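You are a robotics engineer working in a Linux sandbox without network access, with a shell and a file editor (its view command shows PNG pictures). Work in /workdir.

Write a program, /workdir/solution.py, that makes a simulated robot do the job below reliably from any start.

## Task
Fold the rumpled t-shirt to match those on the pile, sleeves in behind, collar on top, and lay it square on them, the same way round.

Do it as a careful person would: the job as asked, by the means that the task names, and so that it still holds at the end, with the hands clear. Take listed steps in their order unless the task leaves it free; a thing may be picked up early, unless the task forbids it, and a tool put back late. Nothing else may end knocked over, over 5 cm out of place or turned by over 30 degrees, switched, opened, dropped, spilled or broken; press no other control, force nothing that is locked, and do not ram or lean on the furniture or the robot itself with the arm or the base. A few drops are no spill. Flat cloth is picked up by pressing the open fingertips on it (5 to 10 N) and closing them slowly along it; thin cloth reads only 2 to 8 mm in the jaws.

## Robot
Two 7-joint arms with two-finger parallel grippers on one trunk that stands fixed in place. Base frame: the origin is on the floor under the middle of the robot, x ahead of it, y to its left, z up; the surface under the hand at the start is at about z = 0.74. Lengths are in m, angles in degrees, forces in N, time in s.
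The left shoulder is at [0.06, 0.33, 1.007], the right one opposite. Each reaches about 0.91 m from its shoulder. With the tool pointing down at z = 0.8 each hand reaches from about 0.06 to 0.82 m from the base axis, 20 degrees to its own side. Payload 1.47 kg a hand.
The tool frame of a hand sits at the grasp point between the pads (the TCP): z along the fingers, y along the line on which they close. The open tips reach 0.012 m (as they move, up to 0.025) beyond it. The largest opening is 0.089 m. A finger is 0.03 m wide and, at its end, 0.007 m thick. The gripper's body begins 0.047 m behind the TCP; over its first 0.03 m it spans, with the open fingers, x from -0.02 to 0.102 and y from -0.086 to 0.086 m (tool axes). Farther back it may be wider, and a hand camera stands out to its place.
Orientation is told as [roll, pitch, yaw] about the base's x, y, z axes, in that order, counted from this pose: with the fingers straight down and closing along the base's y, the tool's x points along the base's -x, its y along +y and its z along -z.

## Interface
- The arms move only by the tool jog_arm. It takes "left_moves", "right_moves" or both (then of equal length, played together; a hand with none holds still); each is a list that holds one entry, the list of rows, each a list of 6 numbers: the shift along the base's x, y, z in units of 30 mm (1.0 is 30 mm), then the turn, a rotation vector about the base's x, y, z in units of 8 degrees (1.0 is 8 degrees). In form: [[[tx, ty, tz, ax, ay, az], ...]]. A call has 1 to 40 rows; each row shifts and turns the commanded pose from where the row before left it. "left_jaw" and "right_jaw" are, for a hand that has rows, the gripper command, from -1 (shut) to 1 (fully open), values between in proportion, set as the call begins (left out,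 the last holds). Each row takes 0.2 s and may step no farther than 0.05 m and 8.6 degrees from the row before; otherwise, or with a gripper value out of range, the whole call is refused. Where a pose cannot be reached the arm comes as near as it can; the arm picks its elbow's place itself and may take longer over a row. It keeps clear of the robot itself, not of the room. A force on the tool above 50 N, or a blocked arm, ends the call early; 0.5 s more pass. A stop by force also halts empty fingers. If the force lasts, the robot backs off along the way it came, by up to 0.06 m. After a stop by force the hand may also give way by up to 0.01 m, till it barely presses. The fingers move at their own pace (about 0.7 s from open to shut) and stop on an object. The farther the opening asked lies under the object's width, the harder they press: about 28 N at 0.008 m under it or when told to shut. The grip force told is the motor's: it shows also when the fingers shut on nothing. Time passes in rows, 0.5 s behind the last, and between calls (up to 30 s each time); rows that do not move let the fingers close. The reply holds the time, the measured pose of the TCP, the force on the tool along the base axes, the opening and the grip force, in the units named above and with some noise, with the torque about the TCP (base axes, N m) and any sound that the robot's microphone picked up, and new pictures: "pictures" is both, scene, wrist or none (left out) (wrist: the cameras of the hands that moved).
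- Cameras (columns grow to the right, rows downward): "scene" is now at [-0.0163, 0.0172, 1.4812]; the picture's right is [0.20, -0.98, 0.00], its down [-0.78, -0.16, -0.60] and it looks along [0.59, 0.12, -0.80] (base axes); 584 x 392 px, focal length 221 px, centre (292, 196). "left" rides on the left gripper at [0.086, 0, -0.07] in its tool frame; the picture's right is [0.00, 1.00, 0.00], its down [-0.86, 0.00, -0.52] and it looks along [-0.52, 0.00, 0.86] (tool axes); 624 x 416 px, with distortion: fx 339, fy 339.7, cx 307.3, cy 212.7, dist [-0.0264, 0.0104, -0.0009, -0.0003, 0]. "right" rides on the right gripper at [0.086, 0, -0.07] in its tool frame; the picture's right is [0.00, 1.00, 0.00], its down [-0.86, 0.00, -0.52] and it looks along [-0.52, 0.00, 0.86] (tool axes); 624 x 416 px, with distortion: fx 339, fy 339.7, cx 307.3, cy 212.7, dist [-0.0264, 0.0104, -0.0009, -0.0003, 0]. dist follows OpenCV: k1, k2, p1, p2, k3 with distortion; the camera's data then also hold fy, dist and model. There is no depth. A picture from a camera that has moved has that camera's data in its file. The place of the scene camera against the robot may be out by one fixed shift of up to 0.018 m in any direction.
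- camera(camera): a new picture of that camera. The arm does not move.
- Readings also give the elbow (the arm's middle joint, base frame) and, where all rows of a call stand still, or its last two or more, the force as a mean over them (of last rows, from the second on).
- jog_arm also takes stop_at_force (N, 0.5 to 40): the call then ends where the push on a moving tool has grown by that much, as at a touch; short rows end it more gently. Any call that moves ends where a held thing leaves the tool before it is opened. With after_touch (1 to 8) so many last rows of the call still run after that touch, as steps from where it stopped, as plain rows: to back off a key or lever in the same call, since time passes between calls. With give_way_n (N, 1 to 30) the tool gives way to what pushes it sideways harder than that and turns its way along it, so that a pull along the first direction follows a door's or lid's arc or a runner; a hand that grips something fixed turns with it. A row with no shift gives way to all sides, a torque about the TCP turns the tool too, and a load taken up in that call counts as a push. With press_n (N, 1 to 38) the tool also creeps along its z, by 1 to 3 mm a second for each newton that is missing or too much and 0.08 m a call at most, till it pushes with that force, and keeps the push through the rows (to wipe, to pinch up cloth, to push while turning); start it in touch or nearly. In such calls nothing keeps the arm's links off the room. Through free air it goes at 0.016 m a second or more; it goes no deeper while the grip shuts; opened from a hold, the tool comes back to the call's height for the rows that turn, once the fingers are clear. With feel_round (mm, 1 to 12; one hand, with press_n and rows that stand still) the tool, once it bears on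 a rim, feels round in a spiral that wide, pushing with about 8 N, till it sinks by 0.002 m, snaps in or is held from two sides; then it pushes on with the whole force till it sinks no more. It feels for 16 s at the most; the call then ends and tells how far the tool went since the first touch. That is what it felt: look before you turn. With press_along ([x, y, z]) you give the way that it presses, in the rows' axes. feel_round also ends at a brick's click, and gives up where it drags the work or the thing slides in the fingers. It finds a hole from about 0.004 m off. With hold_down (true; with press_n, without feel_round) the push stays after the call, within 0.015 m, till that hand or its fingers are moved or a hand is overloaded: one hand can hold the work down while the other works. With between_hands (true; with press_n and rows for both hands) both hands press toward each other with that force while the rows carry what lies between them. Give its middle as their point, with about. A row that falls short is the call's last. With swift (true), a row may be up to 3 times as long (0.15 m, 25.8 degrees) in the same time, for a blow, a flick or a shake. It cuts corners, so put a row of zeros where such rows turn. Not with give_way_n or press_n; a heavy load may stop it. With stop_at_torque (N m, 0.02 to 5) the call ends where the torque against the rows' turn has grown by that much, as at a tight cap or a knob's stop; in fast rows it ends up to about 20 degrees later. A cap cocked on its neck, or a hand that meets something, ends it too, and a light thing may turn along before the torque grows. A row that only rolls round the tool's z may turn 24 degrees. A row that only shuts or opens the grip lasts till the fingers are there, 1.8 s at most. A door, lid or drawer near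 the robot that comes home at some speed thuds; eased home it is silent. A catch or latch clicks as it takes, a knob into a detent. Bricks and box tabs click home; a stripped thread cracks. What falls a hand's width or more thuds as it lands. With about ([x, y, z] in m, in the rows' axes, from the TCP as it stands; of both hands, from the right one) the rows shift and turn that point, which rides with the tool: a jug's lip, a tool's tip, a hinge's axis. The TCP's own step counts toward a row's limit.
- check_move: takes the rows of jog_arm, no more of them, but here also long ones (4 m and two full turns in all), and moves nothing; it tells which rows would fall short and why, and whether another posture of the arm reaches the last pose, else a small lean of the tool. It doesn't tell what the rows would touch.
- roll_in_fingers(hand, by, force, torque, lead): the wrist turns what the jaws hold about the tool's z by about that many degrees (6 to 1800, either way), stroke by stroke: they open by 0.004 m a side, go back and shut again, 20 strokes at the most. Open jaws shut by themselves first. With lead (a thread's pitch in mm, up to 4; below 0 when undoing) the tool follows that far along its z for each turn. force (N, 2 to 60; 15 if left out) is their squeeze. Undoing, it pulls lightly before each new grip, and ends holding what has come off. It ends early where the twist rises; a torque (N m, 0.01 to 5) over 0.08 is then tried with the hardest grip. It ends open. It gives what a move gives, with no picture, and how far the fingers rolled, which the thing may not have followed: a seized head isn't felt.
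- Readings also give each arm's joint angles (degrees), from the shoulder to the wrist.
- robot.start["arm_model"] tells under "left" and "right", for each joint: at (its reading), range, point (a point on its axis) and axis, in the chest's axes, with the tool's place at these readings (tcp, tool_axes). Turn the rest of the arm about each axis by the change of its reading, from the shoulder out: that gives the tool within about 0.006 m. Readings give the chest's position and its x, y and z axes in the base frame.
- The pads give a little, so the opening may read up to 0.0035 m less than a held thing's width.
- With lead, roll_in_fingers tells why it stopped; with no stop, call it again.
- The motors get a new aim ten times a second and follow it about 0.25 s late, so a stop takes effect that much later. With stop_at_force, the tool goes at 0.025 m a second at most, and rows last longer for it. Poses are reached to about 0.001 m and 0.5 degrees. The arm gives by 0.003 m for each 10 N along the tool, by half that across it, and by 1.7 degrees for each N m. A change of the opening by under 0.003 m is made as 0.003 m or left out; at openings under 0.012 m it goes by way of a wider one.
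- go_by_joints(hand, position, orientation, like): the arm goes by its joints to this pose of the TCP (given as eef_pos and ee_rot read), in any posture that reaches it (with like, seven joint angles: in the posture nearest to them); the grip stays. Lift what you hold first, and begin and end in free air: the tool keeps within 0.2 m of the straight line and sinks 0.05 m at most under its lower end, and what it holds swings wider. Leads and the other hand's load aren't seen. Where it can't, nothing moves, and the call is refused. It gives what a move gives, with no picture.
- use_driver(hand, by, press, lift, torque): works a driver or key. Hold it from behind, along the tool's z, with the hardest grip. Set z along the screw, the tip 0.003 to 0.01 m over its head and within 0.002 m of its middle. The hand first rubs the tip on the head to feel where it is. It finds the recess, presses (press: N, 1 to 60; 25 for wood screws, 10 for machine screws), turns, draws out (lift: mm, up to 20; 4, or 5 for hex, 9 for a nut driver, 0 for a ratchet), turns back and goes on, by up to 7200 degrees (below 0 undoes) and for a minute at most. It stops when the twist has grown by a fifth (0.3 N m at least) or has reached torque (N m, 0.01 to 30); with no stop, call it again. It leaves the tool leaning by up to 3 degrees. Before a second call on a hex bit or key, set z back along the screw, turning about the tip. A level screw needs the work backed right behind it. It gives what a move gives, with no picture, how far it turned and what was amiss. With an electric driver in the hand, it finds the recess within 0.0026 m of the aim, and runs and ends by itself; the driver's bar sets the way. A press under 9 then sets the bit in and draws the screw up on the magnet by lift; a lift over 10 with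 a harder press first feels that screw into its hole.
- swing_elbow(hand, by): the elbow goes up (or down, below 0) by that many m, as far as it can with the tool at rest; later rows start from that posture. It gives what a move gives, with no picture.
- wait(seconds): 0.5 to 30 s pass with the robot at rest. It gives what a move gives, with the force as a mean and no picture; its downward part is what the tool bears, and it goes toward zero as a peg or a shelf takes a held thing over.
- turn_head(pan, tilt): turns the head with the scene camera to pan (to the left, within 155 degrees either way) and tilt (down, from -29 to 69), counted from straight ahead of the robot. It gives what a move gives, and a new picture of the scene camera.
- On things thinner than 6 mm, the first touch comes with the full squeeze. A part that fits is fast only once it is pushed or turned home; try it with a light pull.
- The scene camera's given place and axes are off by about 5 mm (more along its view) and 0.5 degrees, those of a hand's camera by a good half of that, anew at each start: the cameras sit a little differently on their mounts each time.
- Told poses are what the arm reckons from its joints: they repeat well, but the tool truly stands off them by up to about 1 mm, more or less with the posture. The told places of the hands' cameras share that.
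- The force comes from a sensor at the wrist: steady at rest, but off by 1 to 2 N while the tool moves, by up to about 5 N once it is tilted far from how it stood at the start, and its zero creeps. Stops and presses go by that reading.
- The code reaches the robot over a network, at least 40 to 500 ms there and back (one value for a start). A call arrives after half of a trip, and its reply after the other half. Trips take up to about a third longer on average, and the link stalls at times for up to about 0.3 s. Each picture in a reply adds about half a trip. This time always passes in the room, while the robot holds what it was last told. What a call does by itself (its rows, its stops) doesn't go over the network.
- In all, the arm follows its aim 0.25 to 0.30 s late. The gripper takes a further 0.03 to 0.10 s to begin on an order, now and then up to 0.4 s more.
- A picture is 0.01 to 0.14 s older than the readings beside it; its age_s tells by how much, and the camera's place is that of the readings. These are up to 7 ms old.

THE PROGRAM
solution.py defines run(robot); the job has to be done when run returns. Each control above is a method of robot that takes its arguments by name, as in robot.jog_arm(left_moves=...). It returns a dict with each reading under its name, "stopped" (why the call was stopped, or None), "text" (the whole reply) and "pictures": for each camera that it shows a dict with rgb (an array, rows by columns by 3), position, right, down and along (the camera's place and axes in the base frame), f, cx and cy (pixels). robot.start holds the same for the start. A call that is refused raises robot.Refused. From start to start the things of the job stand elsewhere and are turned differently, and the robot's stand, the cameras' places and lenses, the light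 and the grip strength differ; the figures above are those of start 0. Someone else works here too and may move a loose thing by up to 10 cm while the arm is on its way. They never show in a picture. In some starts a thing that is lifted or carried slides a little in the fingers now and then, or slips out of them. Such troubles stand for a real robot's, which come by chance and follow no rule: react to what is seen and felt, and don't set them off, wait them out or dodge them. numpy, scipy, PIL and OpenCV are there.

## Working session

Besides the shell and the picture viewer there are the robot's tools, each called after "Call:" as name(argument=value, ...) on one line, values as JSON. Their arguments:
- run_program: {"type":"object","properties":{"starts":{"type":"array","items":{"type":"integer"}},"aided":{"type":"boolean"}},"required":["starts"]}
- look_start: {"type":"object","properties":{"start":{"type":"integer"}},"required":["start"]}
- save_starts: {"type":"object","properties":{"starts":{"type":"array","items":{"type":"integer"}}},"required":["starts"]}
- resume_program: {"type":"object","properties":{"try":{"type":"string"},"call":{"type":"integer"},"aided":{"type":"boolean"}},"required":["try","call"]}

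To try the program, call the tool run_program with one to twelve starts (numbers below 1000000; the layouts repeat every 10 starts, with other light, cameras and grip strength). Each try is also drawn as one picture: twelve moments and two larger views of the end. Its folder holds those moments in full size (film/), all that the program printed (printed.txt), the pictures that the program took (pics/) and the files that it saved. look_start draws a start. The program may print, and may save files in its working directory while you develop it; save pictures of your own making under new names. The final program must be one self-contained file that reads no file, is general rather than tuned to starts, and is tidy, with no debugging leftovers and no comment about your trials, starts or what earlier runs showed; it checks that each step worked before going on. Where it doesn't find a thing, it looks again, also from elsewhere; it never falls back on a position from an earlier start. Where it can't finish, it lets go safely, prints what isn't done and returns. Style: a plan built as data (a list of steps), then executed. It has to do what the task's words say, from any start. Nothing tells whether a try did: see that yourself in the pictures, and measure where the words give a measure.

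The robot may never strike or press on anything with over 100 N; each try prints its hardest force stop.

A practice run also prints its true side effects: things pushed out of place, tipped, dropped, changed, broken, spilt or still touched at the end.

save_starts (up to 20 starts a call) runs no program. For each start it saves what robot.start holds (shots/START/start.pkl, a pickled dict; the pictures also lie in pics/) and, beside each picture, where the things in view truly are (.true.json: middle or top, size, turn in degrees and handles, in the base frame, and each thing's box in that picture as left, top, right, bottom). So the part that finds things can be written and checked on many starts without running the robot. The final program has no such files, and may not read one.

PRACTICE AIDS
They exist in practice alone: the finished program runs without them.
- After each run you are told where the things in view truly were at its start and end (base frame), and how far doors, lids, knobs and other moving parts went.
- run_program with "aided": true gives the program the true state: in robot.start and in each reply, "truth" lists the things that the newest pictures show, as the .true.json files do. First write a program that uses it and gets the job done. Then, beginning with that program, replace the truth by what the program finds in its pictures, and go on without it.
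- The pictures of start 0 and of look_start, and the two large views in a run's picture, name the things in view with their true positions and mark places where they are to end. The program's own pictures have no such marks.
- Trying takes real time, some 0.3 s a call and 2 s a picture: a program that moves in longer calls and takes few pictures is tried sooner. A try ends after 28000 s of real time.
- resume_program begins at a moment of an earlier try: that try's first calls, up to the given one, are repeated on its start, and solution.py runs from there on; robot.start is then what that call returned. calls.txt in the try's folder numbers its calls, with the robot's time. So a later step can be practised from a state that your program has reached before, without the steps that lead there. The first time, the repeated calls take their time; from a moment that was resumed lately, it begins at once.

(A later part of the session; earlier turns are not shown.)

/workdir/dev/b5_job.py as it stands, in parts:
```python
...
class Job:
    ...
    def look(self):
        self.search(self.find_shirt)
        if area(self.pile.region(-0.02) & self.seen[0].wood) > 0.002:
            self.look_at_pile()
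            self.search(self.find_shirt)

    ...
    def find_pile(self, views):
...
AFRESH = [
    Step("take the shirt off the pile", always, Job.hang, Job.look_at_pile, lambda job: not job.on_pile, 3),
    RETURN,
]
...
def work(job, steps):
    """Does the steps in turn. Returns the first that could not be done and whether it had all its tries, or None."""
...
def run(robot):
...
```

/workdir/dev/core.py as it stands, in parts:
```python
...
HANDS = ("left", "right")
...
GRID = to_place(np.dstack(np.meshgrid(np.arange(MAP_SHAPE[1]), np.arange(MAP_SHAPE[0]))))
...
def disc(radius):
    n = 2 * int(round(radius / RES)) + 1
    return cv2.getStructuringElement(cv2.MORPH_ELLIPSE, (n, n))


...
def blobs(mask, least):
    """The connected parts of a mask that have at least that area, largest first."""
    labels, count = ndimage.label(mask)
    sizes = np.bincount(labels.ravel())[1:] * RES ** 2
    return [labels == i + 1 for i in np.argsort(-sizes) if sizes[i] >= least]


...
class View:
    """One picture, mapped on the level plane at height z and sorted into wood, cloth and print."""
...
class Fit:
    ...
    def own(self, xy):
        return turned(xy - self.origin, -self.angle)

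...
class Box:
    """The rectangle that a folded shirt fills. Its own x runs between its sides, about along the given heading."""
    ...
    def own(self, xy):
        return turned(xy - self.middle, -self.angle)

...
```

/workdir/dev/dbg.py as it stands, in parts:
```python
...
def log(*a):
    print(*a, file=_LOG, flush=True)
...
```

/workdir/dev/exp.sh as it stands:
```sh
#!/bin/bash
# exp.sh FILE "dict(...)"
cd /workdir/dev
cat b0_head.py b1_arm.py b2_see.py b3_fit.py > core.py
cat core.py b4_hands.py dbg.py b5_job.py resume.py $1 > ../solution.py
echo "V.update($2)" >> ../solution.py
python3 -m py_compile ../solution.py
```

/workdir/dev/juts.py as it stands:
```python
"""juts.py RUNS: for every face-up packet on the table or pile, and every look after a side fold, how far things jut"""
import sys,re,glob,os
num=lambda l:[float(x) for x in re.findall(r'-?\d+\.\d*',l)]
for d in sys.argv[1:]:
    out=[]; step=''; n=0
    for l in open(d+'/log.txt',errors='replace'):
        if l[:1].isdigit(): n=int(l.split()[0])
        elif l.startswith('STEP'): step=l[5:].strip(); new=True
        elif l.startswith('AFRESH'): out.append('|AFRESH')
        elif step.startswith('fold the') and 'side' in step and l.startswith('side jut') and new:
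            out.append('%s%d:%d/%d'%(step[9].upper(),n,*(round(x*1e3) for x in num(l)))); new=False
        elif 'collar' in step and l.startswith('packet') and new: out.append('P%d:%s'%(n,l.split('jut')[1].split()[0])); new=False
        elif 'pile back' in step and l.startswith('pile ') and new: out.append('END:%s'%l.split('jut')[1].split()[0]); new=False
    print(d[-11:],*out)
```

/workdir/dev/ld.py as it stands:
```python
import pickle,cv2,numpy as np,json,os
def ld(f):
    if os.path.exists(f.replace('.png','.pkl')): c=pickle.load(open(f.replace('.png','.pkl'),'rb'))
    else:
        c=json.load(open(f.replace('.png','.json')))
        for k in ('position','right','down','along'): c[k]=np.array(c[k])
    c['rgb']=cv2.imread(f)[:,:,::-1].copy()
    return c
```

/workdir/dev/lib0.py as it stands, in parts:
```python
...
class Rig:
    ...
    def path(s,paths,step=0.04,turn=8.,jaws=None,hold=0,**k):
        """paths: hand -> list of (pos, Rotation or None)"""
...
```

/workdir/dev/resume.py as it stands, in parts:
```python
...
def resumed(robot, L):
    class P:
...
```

View /tmp/m.png

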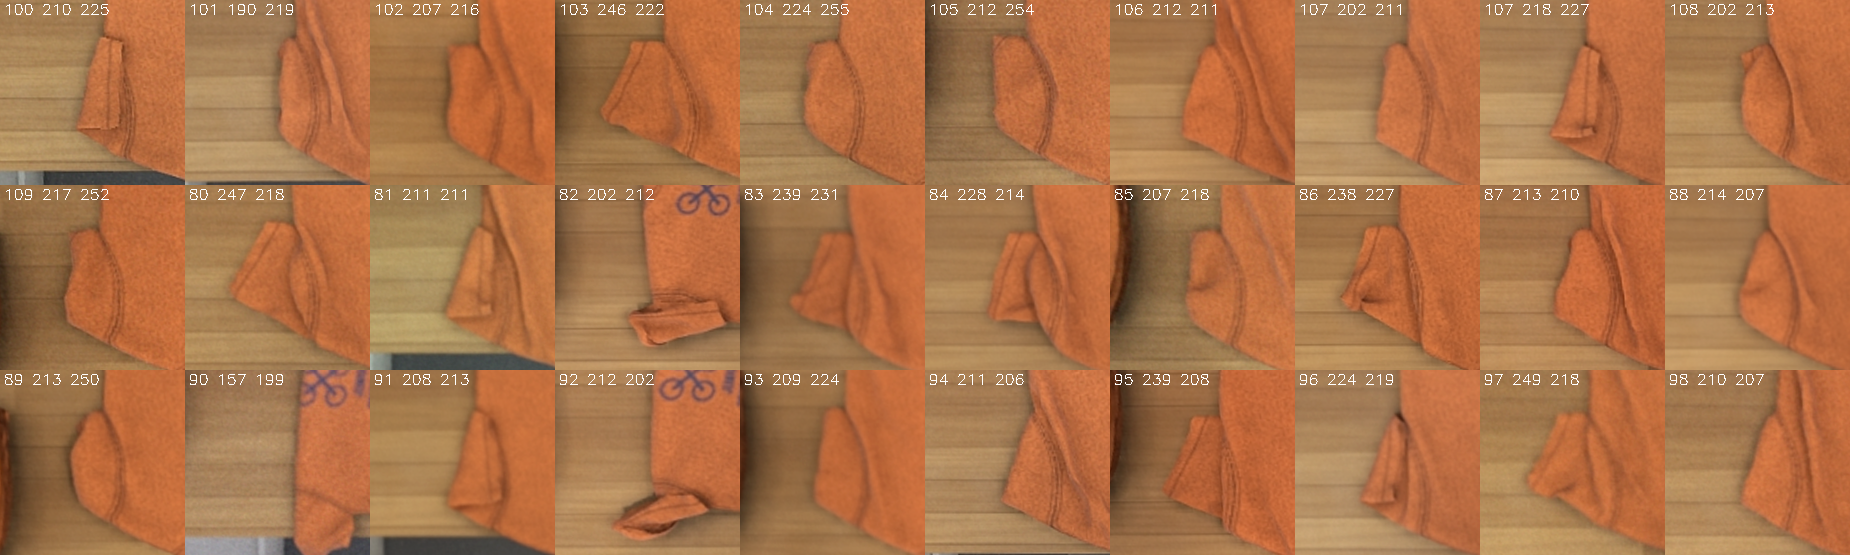

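```bash
cd /workdir/dev; cat > bump.py <<'E'
import sys,re,os,glob
from core import *
from ld import ld
from multiprocessing import Pool
def mask(d,n,near=None):
    f='../runs/%s/pics/%03d_'%(d,n)
    if not os.path.exists(f+'left.png') or os.path.exists('../runs/%s/log.txt'%d): f='../runs/%s/c%03d_'%(d,n)
    A,B=[View(ld(f+h+'.png')) for h in HANDS]
    return min(blobs((A.cloth|B.cloth)&~A.wood&~B.wood,0.03),key=lambda m:abs(GRID[m][:,1].mean()))
def poke(m):
    """what an opening with a wide disc... takes off the outline's sides"""
    b=Box(m,0); x,y=b.own(b.edge).T; o=[]
    for s in (1,-1):
        k=(np.abs(x)<b.size[0]/2-0.03)&(s*y>0)
        out=s*y[k]-np.polyval(np.polyfit(x[k],s*y[k],1),x[k])
        o.append(round((out.max()-np.median(out))*1e3))
    return o,[round(v*1e3) for v in np.abs(b.own(b.edge)).max(0)-b.size/2]
def one(a):
    d,r,p=a
    return d,r,poke(mask(d,r))[0],p,*poke(mask(d,p))
J=[('051_start%d'%s,r,p) for s,r,p in ((100,148,162),(101,99,113),(102,102,116),(103,156,169),(104,98,113),(105,103,117),(106,105,119),(107,104,118),(107,342,355),(108,103,117),(109,104,118))]
import subprocess
for l in subprocess.run('python3 juts.py ../runs/039_* ../runs/044_* ../runs/049_* ../runs/050_*',shell=True,capture_output=True,text=True).stdout.splitlines():
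    for r,p in re.findall(r'R(\d+):\S+ P(\d+)',l): J.append((l.split()[0],int(r),int(p)))
with Pool(4) as P:
    for r in P.map(one,J): print(*r)
E
python3 bump.py
```

```text
051_start100 148 [4, 5] 162 [4, 2] [10, 3]
051_start101 99 [9, 2] 113 [12, 1] [10, 14]
051_start102 102 [3, 3] 116 [8, 2] [6, 6]
051_start103 156 [4, 2] 169 [3, 3] [8, 4]
051_start104 98 [3, 3] 113 [3, 2] [8, 3]
051_start105 103 [3, 7] 117 [3, 1] [7, 3]
051_start106 105 [2, 3] 119 [1, 2] [9, 2]
051_start107 104 [12, 3] 118 [16, 1] [8, 15]
051_start107 342 [2, 3] 355 [2, 11] [10, 9]
051_start108 103 [2, 6] 117 [9, 1] [15, 9]
051_start109 104 [6, 4] 118 [2, 1] [7, 3]
039_start60 75 [4, 3] 92 [3, 1] [6, 5]
039_start61 102 [2, 3] 115 [2, 1] [6, 2]
039_start62 77 [2, 10] 89 [2, 3] [9, 2]
039_start63 78 [5, 3] 95 [11, 1] [10, 11]
039_start63 170 [3, 4] 182 [1, 1] [5, 1]
039_start64 76 [3, 4] 93 [2, 4] [5, 2]
039_start65 78 [4, 5] 90 [2, 2] [8, 5]
039_start66 77 [2, 7] 89 [2, 2] [7, 2]
039_start67 78 [2, 7] 91 [2, 7] [17, 11]
039_start68 79 [1, 2] 91 [2, 2] [10, 3]
039_start69 78 [6, 5] 90 [3, 3] [6, 2]
044_start70 74 [3, 6] 86 [1, 3] [3, 3]
044_start71 144 [3, 7] 156 [3, 2] [7, 2]
044_start72 77 [4, 5] 89 [3, 2] [8, 3]
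044_start72 218 [2, 3] 230 [4, 2] [5, 4]
044_start73 78 [4, 3] 90 [4, 2] [9, 4]
044_start74 80 [2, 2] 92 [2, 2] [6, 2]
044_start74 271 [4, 2] 283 [2, 2] [2, 3]
044_start75 79 [5, 4] 91 [2, 1] [13, 2]
044_start76 78 [2, 4] 90 [2, 2] [12, 2]
044_start77 79 [3, 4] 91 [3, 3] [7, 3]
044_start78 108 [4, 3] 120 [4, 3] [10, 5]
044_start79 80 [3, 9] 92 [2, 2] [10, 2]
049_start80 74 [2, 5] 86 [2, 2] [8, 2]
049_start81 74 [2, 3] 86 [2, 2] [4, 3]
049_start82 77 [2, 1] 89 [3, 2] [3, 3]
049_start83 77 [4, 3] 89 [4, 1] [3, 2]
049_start84 74 [4, 3] 86 [2, 2] [11, 2]
049_start84 253 [5, 2] 265 [3, 2] [7, 3]
049_start85 78 [5, 2] 90 [2, 1] [8, 1]
049_start86 78 [3, 9] 90 [2, 2] [12, 2]
049_start87 78 [3, 3] 90 [2, 2] [4, 2]
049_start88 78 [3, 6] 90 [2, 2] [12, 4]
049_start89 79 [2, 4] 91 [2, 3] [13, 3]
050_start90 75 [2, 4] 87 [3, 2] [4, 3]
050_start90 346 [3, 4] 358 [2, 2] [7, 2]
050_start91 105 [2, 5] 118 [2, 2] [9, 6]
050_start92 77 [5, 2] 89 [6, 2] [8, 7]
050_start92 280 [3, 6] 292 [1, 1] [9, 2]
050_start92 494 [1, 5] 506 [1, 2] [2, 2]
050_start93 78 [3, 2] 90 [3, 2] [7, 3]
050_start94 74 [3, 5] 86 [2, 2] [3, 2]
050_start94 234 [2, 8] 246 [2, 1] [3, 3]
050_start94 380 [5, 9] 392 [3, 2] [8, 3]
050_start95 80 [5, 2] 92 [3, 3] [10, 2]
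050_start96 77 [3, 8] 89 [3, 2] [5, 2]
050_start96 231 [4, 5] 243 [3, 2] [5, 4]
050_start96 430 [3, 4] 443 [2, 2] [5, 6]
050_start97 78 [3, 6] 90 [3, 3] [8, 2]
050_start97 287 [3, 14] 299 [2, 2] [5, 2]
050_start98 78 [3, 3] 90 [1, 2] [11, 2]
050_start99 108 [3, 11] 120 [3, 4] [4, 5]
050_start99 302 [3, 2] 314 [2, 2] [5, 2]
050_start99 481 [5, 3] 493 [2, 2] [5, 2]
```

```bash
cd /workdir/dev; sed -n 108,138p ../runs/051_start107/calls.txt | tr '\n' ';'; wc -l ../runs/051_start107/calls.txt; cat > x_hang.py <<'E'
V = dict(first=180)
def experiment(robot):
    J = resumed(robot, V["layout"])
    J.pile_at = np.array(V["at"]); J.home = J.pile; J.pile_moved = J.on_pile = J.doubled = True
    J.find_pile([View(robot.start["pictures"][h]) for h in HANDS])
    J.ends = cycle((V["first"], 180 - V["first"]))
    log("RESULT", work(J, AFRESH))
    J.look()
    log("END None")
E
./exp.sh x_hang.py "dict(layout=7, at=[0.426,0.062])"
```

```text
108 289.1 s jog_arm;109 290.5 s jog_arm;110 292.9 s jog_arm;111 293.9 s jog_arm;112 296.6 s jog_arm;113 298.4 s jog_arm;114 299.6 s jog_arm;115 303.5 s go_by_joints;116 304.3 s go_by_joints;117 306.2 s go_by_joints;118 307.4 s jog_arm;119 313.1 s go_by_joints;120 315.4 s jog_arm;121 324.8 s jog_arm;122 333.4 s jog_arm;123 338.8 s jog_arm;124 340.4 s jog_arm;125 342.6 s jog_arm;126 348.8 s go_by_joints;127 349.6 s go_by_joints;128 350.8 s jog_arm;129 357.1 s go_by_joints;130 358.6 s jog_arm;131 360.4 s jog_arm;132 361.6 s jog_arm;133 362.8 s jog_arm;134 368.8 s jog_arm;135 374.4 s jog_arm;136 377.2 s jog_arm;137 379.3 s jog_arm;138 382.6 s go_by_joints;412 ../runs/051_start107/calls.txt
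```

Call:
resume_program(try="051_start107", call=128, aided=true)

```text
start 107: the program ran to its end; ended at 442 s after 36 calls; force stops 2, the hardest at 69 N; side effects: none; picture: runs/057_start107/film.png
truly, at the start (base frame, m): rumpled orange t-shirt middle [0.564, 0.232, 0.766], its own corners (two of the hem, then the upper outer ends) [[0.506, 0.22, 0.746], [0.54, 0.261, 0.742], [0.568, 0.198, 0.741], [0.59, 0.376, 0.747]], the middle of its top edge [0.61, 0.262, 0.742], 20% lying open; red plug middle [0.548, -0.25, 0.746], turned -90.0 degrees; folded orange t-shirt middle [0.505, 0.607, 0.771], turned -89.0 degrees; folded orange t-shirt middle [0.513, 0.612, 0.75], turned -91.0 degrees
truly, at the end (base frame, m): rumpled orange t-shirt middle [0.737, 0.049, 0.77], its own corners (two of the hem, then the upper outer ends) [[0.861, 0.103, 0.753], [0.799, -0.024, 0.748], [0.741, 0.072, 0.794], [0.744, 0.119, 0.741]], the middle of its top edge [0.703, 0.096, 0.791], 17% lying open
While trying to take the shirt off the pile: a move ended early (stopped in row 11 (right hand): the force on the tool passed its limit at 69 N (the readings are from after the stop) (hand on the other arm); the commanded pose is now the measured one).
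```

```bash
cd /workdir/dev; grep -v 'truth' ../runs/057_start107/log.txt | sed 's/ E\[[^]]*\] / /g' | cut -c1-330 | head -70
```

```text
variant {'first': 180, 'layout': 7, 'at': [0.426, 0.062]}
area 0.0458 print 0.0051
pile [0.427 0.062] [0.228 0.2  ] angle -2.4 flare 1.3 jut 0.019 print 0.0051 [-0.041 -0.002] creases 6
STEP take the shirt off the pile
risk 0.0 {'left': (180, [5.0, -18.0, -0.0, 128.0, -0.0, 70.0, -85.0])}
1 go_by_joints t 357.6 real 8.7 stop None |l [0.4398, 0.2929, 1.0101] [0.0, 0.1, 90.0] F[-0.5, 0.4, -0.6] o0.0 g23.2 J[6.8, -18.4, -1.1, 128.5, -0.2, 69.9, -84.2] |r [0.3401, -0.03, 1.3] [0.0, 41.9, 180.0] F[-1.0, 2.2, 1.0] o0.0 g21.7 J[51.8, -22.9, 11.0, 97.8, -32.4, 84.0, 60.1]
2 jog_arm t 360.0 real 2.5 stop None |l [0.3314, 0.0648, 0.8721] [0.0, 0.0, 90.0] F[-0.6, 0.5, 0.3] o0.0454 g0.1 J[21.3, -9.9, 23.0, 143.7, 5.4, 45.6, -49.9] |r [0.34, -0.0297, 1.3001] [0.0, 41.9, 180.0] F[-0.9, 1.9, 0.9] o0.0 g22.0 J[51.8, -22.9, 11.0, 97.8, -32.4, 84.1, 60.1]
3 jog_arm t 361.0 real 3.6 stop None |l [0.329, 0.0636, 0.8205] [0.1, -0.1, 90.0] F[-0.7, 0.5, -0.6] o0.0454 g0.1 J[20.8, -2.3, 24.0, 146.7, 1.7, 35.6, -46.6] |r [0.34, -0.0298, 1.3001] [0.0, 41.9, 180.0] F[-0.9, 1.8, 0.8] o0.0 g21.9 J[51.8, -22.9, 11.0, 97.8, -32.4, 84.1, 60.1]
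4 jog_arm t 362.2 real 7.2 stop None |l [0.329, 0.0635, 0.8128] [0.0, 0.0, 90.0] F[-0.2, 0.2, 0.2] o0.0454 g0.3 J[20.8, -1.1, 24.0, 147.1, 0.8, 33.9, -45.9] |r [0.3401, -0.0298, 1.3001] [0.0, 41.9, 180.0] F[-1.0, 1.9, 0.8] o0.0 g22.1 J[51.8, -22.9, 11.0, 97.8, -32.4, 84.1, 60.1]
5 jog_arm t 363.4 real 8.2 stop None |l [0.33, 0.0634, 0.8094] [-0.3, 0.1, 89.9] F[-0.9, 0.8, 4.9] o0.0457 g1.1 J[20.7, -0.4, 24.0, 147.3, 0.1, 32.8, -45.4] |r [0.34, -0.0298, 1.3001] [0.0, 41.9, 180.0] F[-0.9, 1.9, 0.8] o0.0 g21.4 J[51.8, -22.9, 11.0, 97.8, -32.4, 84.1, 60.1]
6 jog_arm t 365.6 real 22.2 stop None |l [0.332, 0.0625, 0.811] [-0.3, -0.1, 89.9] F[2.5, 0.3, 5.1] o0.0076 g18.4 J[20.7, -0.3, 24.0, 146.8, -0.3, 33.3, -45.2] |r [0.34, -0.0298, 1.3001] [0.0, 41.9, 180.0] F[-1.0, 1.8, 0.8] o0.0 g21.9 J[51.8, -22.9, 11.0, 97.8, -32.4, 84.1, 60.1]
7 jog_arm t 368.3 real 23.7 stop stopped in row 11 (right hand): the force on the tool passed its limit at 69 N (the readings are from after the stop) (hand on the other arm); the commanded pose is now the measured one |l [0.3379, 0.0655, 1.2364] [-1.5, -7.6, 83.7] F[-1.1, -0.3, 0.5] o0.0072 g17.7 J[23.3, -6.3, 22.1, 77.4, -4.8,
TROUBLE a move ended early (stopped in row 11 (right hand): the force on the tool passed its limit at 69 N (the readings are from after the stop) (hand on the other arm); the commanded pose is now the measured one)
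8 jog_arm t 370.2 real 11.4 stop None |l [0.3398, 0.0652, 1.2345] [0.5, -6.4, 86.0] F[-0.6, 0.4, -1.3] o0.0072 g17.4 J[22.8, -5.0, 21.6, 76.0, -2.9, 113.1, -50.8] |r [0.4252, -0.1471, 1.196] [1.0, -0.8, 177.9] F[0.4, 0.2, -0.9] o0.0454 g0.0 J[44.3, -7.5, -15.4, 86.4, -2.5, 102.1, 30.7]
9 jog_arm t 376.8 real 49.6 stop stopped in row 29 (left hand): the force on the tool passed its limit at 50 N (the readings are from after the stop); the commanded pose is now the measured one |l [0.3744, 0.1701, 0.8084] [-2.2, 0.8, 86.4] F[-0.7, 0.6, 2.0] o0.005 g28.1 J[12.3, -6.0, 15.2, 154.5, 3.0, 29.0, -68.7] |r [0.4242, -0
10 jog_arm t 379.7 real 21.4 stop None |l [0.3752, 0.1698, 0.8661] [-2.3, 1.1, 86.5] F[-0.7, 0.1, -0.2] o0.0353 g0.1 J[13.2, -15.5, 13.9, 151.4, 5.8, 41.3, -71.0] |r [0.4244, -0.1469, 1.1968] [1.1, -0.7, 177.9] F[0.4, 0.4, -0.3] o0.0454 g0.1 J[44.4, -7.6, -15.2, 86.4, -2.6, 102.1, 30.8]
11 jog_arm t 381.8 real 1.6 stop None |l [0.4393, 0.2918, 1.0093] [0.2, -0.3, 86.6] F[0.0, 0.3, -0.2] o0.0353 g0.1 J[5.3, -18.3, 0.5, 128.4, -0.1, 70.1, -87.6] |r [0.4244, -0.1469, 1.1968] [1.1, -0.7, 177.9] F[0.6, 0.2, -0.2] o0.0454 g0.2 J[44.3, -7.6, -15.2, 86.4, -2.6, 102.1, 30.8]
12 go_by_joints t 388.4 real 5.3 stop None |l [0.3396, 0.303, 1.2999] [0.0, 42.1, 179.8] F[-0.3, 0.6, -0.3] o0.0353 g0.0 J[-56.8, -33.6, 19.9, 88.3, -145.5, -86.2, 152.7] |r [0.4243, -0.1471, 1.1968] [1.1, -0.7, 177.9] F[0.4, -0.1, 0.0] o0.0454 g0.0 J[44.3, -7.6, -15.2, 86.4, -2.6, 102.1, 30.8]
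13 go_by_joints t 389.2 real 0.4 stop None |l [0.3398, 0.3031, 1.2999] [0.0, 42.1, 179.8] F[-0.1, 0.6, -0.4] o0.0353 g0.0 J[-56.8, -33.6, 19.9, 88.3, -145.5, -86.2, 152.7] |r [0.4243, -0.147, 1.1968] [1.1, -0.7, 177.9] F[0.3, 0.0, -0.1] o0.0454 g0.0 J[44.3, -7.6, -15.2, 86.4, -2.6, 102.1, 30.8]
14 go_by_joints t 390.6 real 1.0 stop None |l [0.3395, 0.303, 1.2999] [0.0, 42.1, 179.8] F[-0.2, 0.3, -0.4] o0.0353 g0.1 J[-56.8, -33.6, 19.8, 88.3, -145.5, -86.2, 152.7] |r [0.3402, -0.037, 1.3001] [0.2, 42.0, -179.9] F[-1.0, 2.1, 1.0] o0.0454 g0.0 J[51.1, -24.1, 10.9, 98.8, -32.1, 83.7, 59.3]
15 jog_arm t 391.8 real 1.8 stop None |l [0.3396, 0.303, 1.2999] [0.0, 42.1, 179.8] F[-0.1, 0.2, -0.4] o0.0 g20.7 J[-56.8, -33.6, 19.8, 88.3, -145.5, -86.2, 152.7] |r [0.3402, -0.0369, 1.3001] [0.2, 42.0, -179.8] F[-1.1, 2.0, 0.7] o0.0 g16.9 J[51.2, -24.1, 10.9, 98.9, -32.1, 83.7, 59.3]
area 0.0612 print 0.0059
pile [0.443 0.116] [0.282 0.274] angle 10.1 flare 10.7 jut 0.022 print 0.0059 [-0.031  0.033] creases 60
STEP take the shirt off the pile
risk 0.0 {'left': (180, [4.0, 1.0, -0.0, 108.0, 0.0, 70.0, -86.0])}
16 go_by_joints t 398.1 real 5.3 stop None |l [0.5422, 0.2932, 1.0096] [0.2, 0.0, 90.0] F[-0.7, 0.4, -0.5] o0.0 g21.3 J[3.0, 1.4, 1.4, 108.2, -0.1, 70.6, -85.6] |r [0.3402, -0.0368, 1.3001] [0.2, 42.0, -179.8] F[-1.3, 1.8, 0.7] o0.0 g16.8 J[51.2, -24.1, 10.9, 98.9, -32.1, 83.7, 59.3]
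17 jog_arm t 399.4 real 1.7 stop None |l [0.5421, 0.1143, 0.8731] [0.0, -0.3, 90.1] F[-0.4, 0.3, -0.3] o0.0446 g0.0 J[15.0, 17.3, 9.9, 111.3, -4.1, 51.9, -62.8] |r [0.34, -0.0368, 1.3002] [0.2, 42.0, -179.8] F[-0.8, 2.1, 0.8] o0.0 g16.6 J[51.1, -24.1, 10.9, 98.9, -32.0, 83.7, 59.3]
18 jog_arm t 400.6 real 4.1 stop None |l [0.5423, 0.1138, 0.8196] [-0.1, 0.3, 90.1] F[-0.6, 0.2, -0.2] o0.0446 g0.2 J[14.9, 22.2, 9.7, 114.2, -4.9, 43.8, -62.4] |r [0.3402, -0.0366, 1.3001] [0.2, 42.0, -179.8] F[-1.2, 1.7, 0.7] o0.0 g16.6 J[51.1, -24.1, 10.9, 98.8, -32.1, 83.7, 59.3]
19 jog_arm t 401.8 real 6.6 stop None |l [0.5416, 0.1135, 0.8121] [-0.1, 0.3, 90.1] F[-0.6, 0.9, 0.6] o0.0446 g0.4 J[15.0, 23.0, 9.7, 114.5, -5.1, 42.7, -62.2] |r [0.3403, -0.0366, 1.3] [0.2, 42.0, -179.8] F[-1.0, 1.6, 0.6] o0.0 g17.0 J[51.1, -24.1, 10.9, 98.8, -32.1, 83.7, 59.3]
20 jog_arm t 403.0 real 7.7 stop None |l [0.5422, 0.1132, 0.8097] [0.0, 0.3, 90.1] F[-1.9, 1.0, 5.0] o0.0454 g0.9 J[15.0, 23.4, 9.6, 114.3, -5.2, 42.6, -62.2] |r [0.3401, -0.0366, 1.3001] [0.2, 42.0, -179.8] F[-1.1, 1.6, 0.6] o0.0 g16.6 J[51.1, -24.1, 10.9, 98.8, -32.1, 83.7, 59.3]
21 jog_arm t 405.6 real 19.3 stop None |l [0.5434, 0.1134, 0.8049] [-0.5, 0.3, 90.1] F[0.6, 0.6, 5.6] o0.0029 g28.4 J[15.1, 23.9, 9.5, 114.6, -5.6, 41.4, -61.9] |r [0.3402, -0.0366, 1.3001] [0.2, 42.0, -179.8] F[-0.8, 1.7, 0.6] o0.0 g16.9 J[51.1, -24.1, 10.9, 98.8, -32.1, 83.7, 59.3]
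22 jog_arm t 410.4 real 41.0 stop None |l [0.7227, 0.0697, 0.8208] [-2.9, 1.0, 89.7] F[-0.3, 0.9, 2.6] o0.0029 g28.2 J[16.8, 58.3, 9.3, 53.8, -8.8, 65.4, -65.3] |r [0.3399, -0.0366, 1.3001] [0.2, 42.0, -179.8] F[-1.1, 2.0, 0.6] o0.0 g16.4 J[51.1, -24.1, 10.9, 98.8, -32.0, 83.7, 59.3]
23 jog_arm t 412.9 real 24.8 stop None |l [0.7214, 0.0704, 0.877] [-5.1, 2.2, 89.6] F[-0.4, 1.0, 0.2] o0.0598 g0.1 J[16.0, 51.6, 10.0, 57.1, -8.4, 66.3, -65.4] |r [0.3402, -0.0366, 1.3001] [0.2, 42.0, -179.8] F[-0.8, 1.6, 0.5] o0.0 g16.5 J[51.1, -24.1, 10.9, 98.8, -32.0, 83.7, 59.3]
24 jog_arm t 414.2 real 9.0 stop None |l [0.6604, 0.2939, 1.0106] [-0.5, 0.2, 89.8] F[0.0, 0.4, -0.1] o0.0598 g0.1 J[-3.5, 25.5, 9.4, 76.3, -4.0, 78.0, -84.5] |r [0.3402, -0.036, 1.2999] [0.2, 42.0, -179.8] F[-1.2, 2.2, 0.8] o0.0 g16.7 J[51.1, -24.0, 10.9, 98.8, -32.0, 83.6, 59.3]
25 go_by_joints t 416.8 real 2.9 stop None |l [0.3393, 0.3026, 1.3001] [0.1, 41.9, -179.8] F[0.2, 0.3, 0.0] o0.0598 g0.1 J[5.3, -56.1, 1.9, 120.2, -3.2, 74.3, 6.8] |r [0.3401, -0.0364, 1.3002] [0.2, 42.0, -179.8] F[-1.0, 1.7, 0.9] o0.0 g16.7 J[51.1, -24.1, 10.9, 98.9, -32.0, 83.6, 59.3]
26 jog_arm t 418.0 real 2.7 stop None |l [0.3397, 0.3026, 1.2998] [0.1, 41.8, -179.9] F[0.0, 0.1, -0.1] o0.0 g22.7 J[5.3, -56.0, 1.9, 120.2, -3.2, 74.3, 6.8] |r [0.3403, -0.0364, 1.3002] [0.2, 42.0, -179.8] F[-0.9, 1.7, 0.9] o0.0 g17.1 J[51.1, -24.1, 10.9, 98.9, -32.0, 83.6, 59.3]
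area 0.0454 print 0.0038
pile [0.428 0.061] [0.238 0.198] angle 2.8 flare 2.0 jut 0.004 print 0.0038 [-0.054  0.007] creases 20
STEP slide the pile back
slide [[0.417, -0.09, 0.756, 90.0], [0.504, 0.489, 0.756, 90.0]]
risk 0.0 {'left': (0, [5.0, -18.0, -0.0, 128.0, -0.0, 70.0, -85.0])}
27 go_by_joints t 421.1 real 3.6 stop None |l [0.4402, 0.2929, 1.0093] [0.0, 0.1, 90.0] F[-0.7, 0.1, 0.1] o0.0 g22.6 J[5.5, -18.3, 0.0, 128.5, 0.1, 69.8, -84.5] |r [0.3403, -0.0364, 1.3002] [0.2, 42.0, -179.8] F[-1.1, 2.1, 0.8] o0.0 g16.7 J[51.1, -24.1, 10.9, 98.9, -32.0, 83.6, 59.3]
28 jog_arm t 422.9 real 2.3 stop None |l [0.417, -0.0897, 0.8167] [0.2, -0.4, 89.9] F[-0.1, -0.2, 0.3] o0.0889 g0.1 J[30.8, 28.0, 20.9, 107.4, -13.3, 47.4, -31.5] |r [0.3401, -0.0361, 1.3001] [0.2, 42.0, -179.8] F[-0.5, 2.1, 1.0] o0.0 g16.9 J[51.1, -24.0, 11.0, 98.8, -32.0, 83.7, 59.3]
29 jog_arm t 426.0 real 4.3 stop None |l [0.4162, -0.0889, 0.7557] [0.0, 0.3, 89.9] F[-0.4, 0.2, -0.2] o0.0889 g0.0 J[32.0, 34.3, 18.8, 109.3, -16.5, 38.8, -29.5] |r [0.3401, -0.0364, 1.3004] [0.2, 42.0, -179.8] F[-0.6, 2.0, 0.8] o0.0 g17.2 J[51.0, -24.1, 11.0, 98.8, -32.0, 83.7, 59.3]
30 jog_arm t 430.8 real 8.6 stop None |l [0.5051, 0.4885, 0.7555] [-0.1, 0.3, 90.0] F[-0.6, -0.4, 0.2] o0.0889 g0.0 J[-28.6, 22.0, 8.6, 128.0, -5.7, 30.3, -105.6] |r [0.3401, -0.0365, 1.3004] [0.2, 42.0, -179.8] F[-0.5, 1.9, 0.7] o0.0 g17.3 J[51.0, -24.1, 11.0, 98.8, -32.0, 83.7, 59.3]
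31 jog_arm t 432.6 real 2.4 stop None |l [0.5043, 0.4761, 0.8164] [-0.2, 0.3, 90.0] F[-0.8, 0.2, 0.0] o0.0889 g0.0 J[-28.6, 13.0, 10.4, 128.3, -3.2, 38.8, -106.0] |r [0.3401, -0.0364, 1.3004] [0.2, 42.0, -179.8] F[-0.9, 2.1, 0.9] o0.0 g17.0 J[51.0, -24.1, 11.0, 98.8, -32.0, 83.7, 59.3]
32 jog_arm t 434.6 real 2.3 stop None |l [0.5048, 0.477, 1.0092] [0.0, -0.3, 90.0] F[-0.5, 0.2, -0.4] o0.0889 g0.1 J[-28.5, -1.7, 10.2, 111.9, 0.0, 69.7, -108.3] |r [0.3401, -0.0365, 1.3004] [0.2, 42.0, -179.8] F[-0.9, 1.8, 0.9] o0.0 g16.8 J[51.0, -24.1, 11.0, 98.8, -32.0, 83.7, 59.3]
risk 0.0 {'left': (0, [-16.0, -37.0, -17.0, 134.0, 1.0, 52.0, -33.0])}
33 go_by_joints t 437.6 real 3.5 stop None |l [0.4051, 0.549, 1.1204] [-6.6, 29.7, 178.3] F[0.1, 0.2, -0.4] o0.0889 g0.1 J[-16.2, -36.6, -16.8, 134.0, 0.6, 52.8, -32.5] |r [0.3401, -0.0364, 1.3004] [0.2, 42.0, -179.8] F[-1.1, 1.7, 0.8] o0.0 g17.1 J[51.0, -24.1, 11.0, 98.8, -32.0, 83.7, 59.3]
34 jog_arm t 438.8 real 2.0 stop None |l [0.4047, 0.5501, 1.1191] [-6.8, 30.2, 178.2] F[-0.3, 0.3, -0.3] o0.0889 g0.0 J[-16.3, -36.9, -17.0, 134.6, 0.6, 52.0, -32.8] |r [0.3401, -0.0364, 1.3004] [0.2, 42.0, -179.8] F[-1.1, 1.6, 0.9] o0.0 g17.8 J[51.0, -24.1, 11.0, 98.8, -32.0, 83.7, 59.3]
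area 0.0475 print 0.0038
pile [0.498 0.614] [0.238 0.209] angle 3.5 flare 3.7 jut 0.004 print 0.0038 [-0.046  0.008] creases 17
RESULT None
35 go_by_joints t 440.7 real 2.0 stop None |l [0.3398, 0.3029, 1.3002] [-0.1, 41.9, -179.9] F[0.3, 0.4, -0.4] o0.0889 g0.0 J[5.3, -56.0, 2.0, 120.1, -3.4, 74.4, 6.9] |r [0.34, -0.0364, 1.3004] [0.2, 42.0, -179.8] F[-1.1, 1.7, 0.8] o0.0 g17.2 J[51.0, -24.1, 11.0, 98.8, -32.0, 83.7, 59.3]
36 jog_arm t 442.1 real 2.8 stop None |l [0.34, 0.3029, 1.3001] [-0.1, 41.8, -179.9] F[0.4, 0.2, -0.5] o0.0 g22.5 J[5.3, -56.0, 2.0, 120.0, -3.3, 74.4, 6.9] |r [0.3401, -0.0364, 1.3004] [0.2, 42.0, -179.8] F[-1.1, 1.8, 0.8] o0.0 g17.5 J[51.0, -24.1, 11.0, 98.8, -32.0, 83.7, 59.3]
area 0.0281 print 0.0
END None
```

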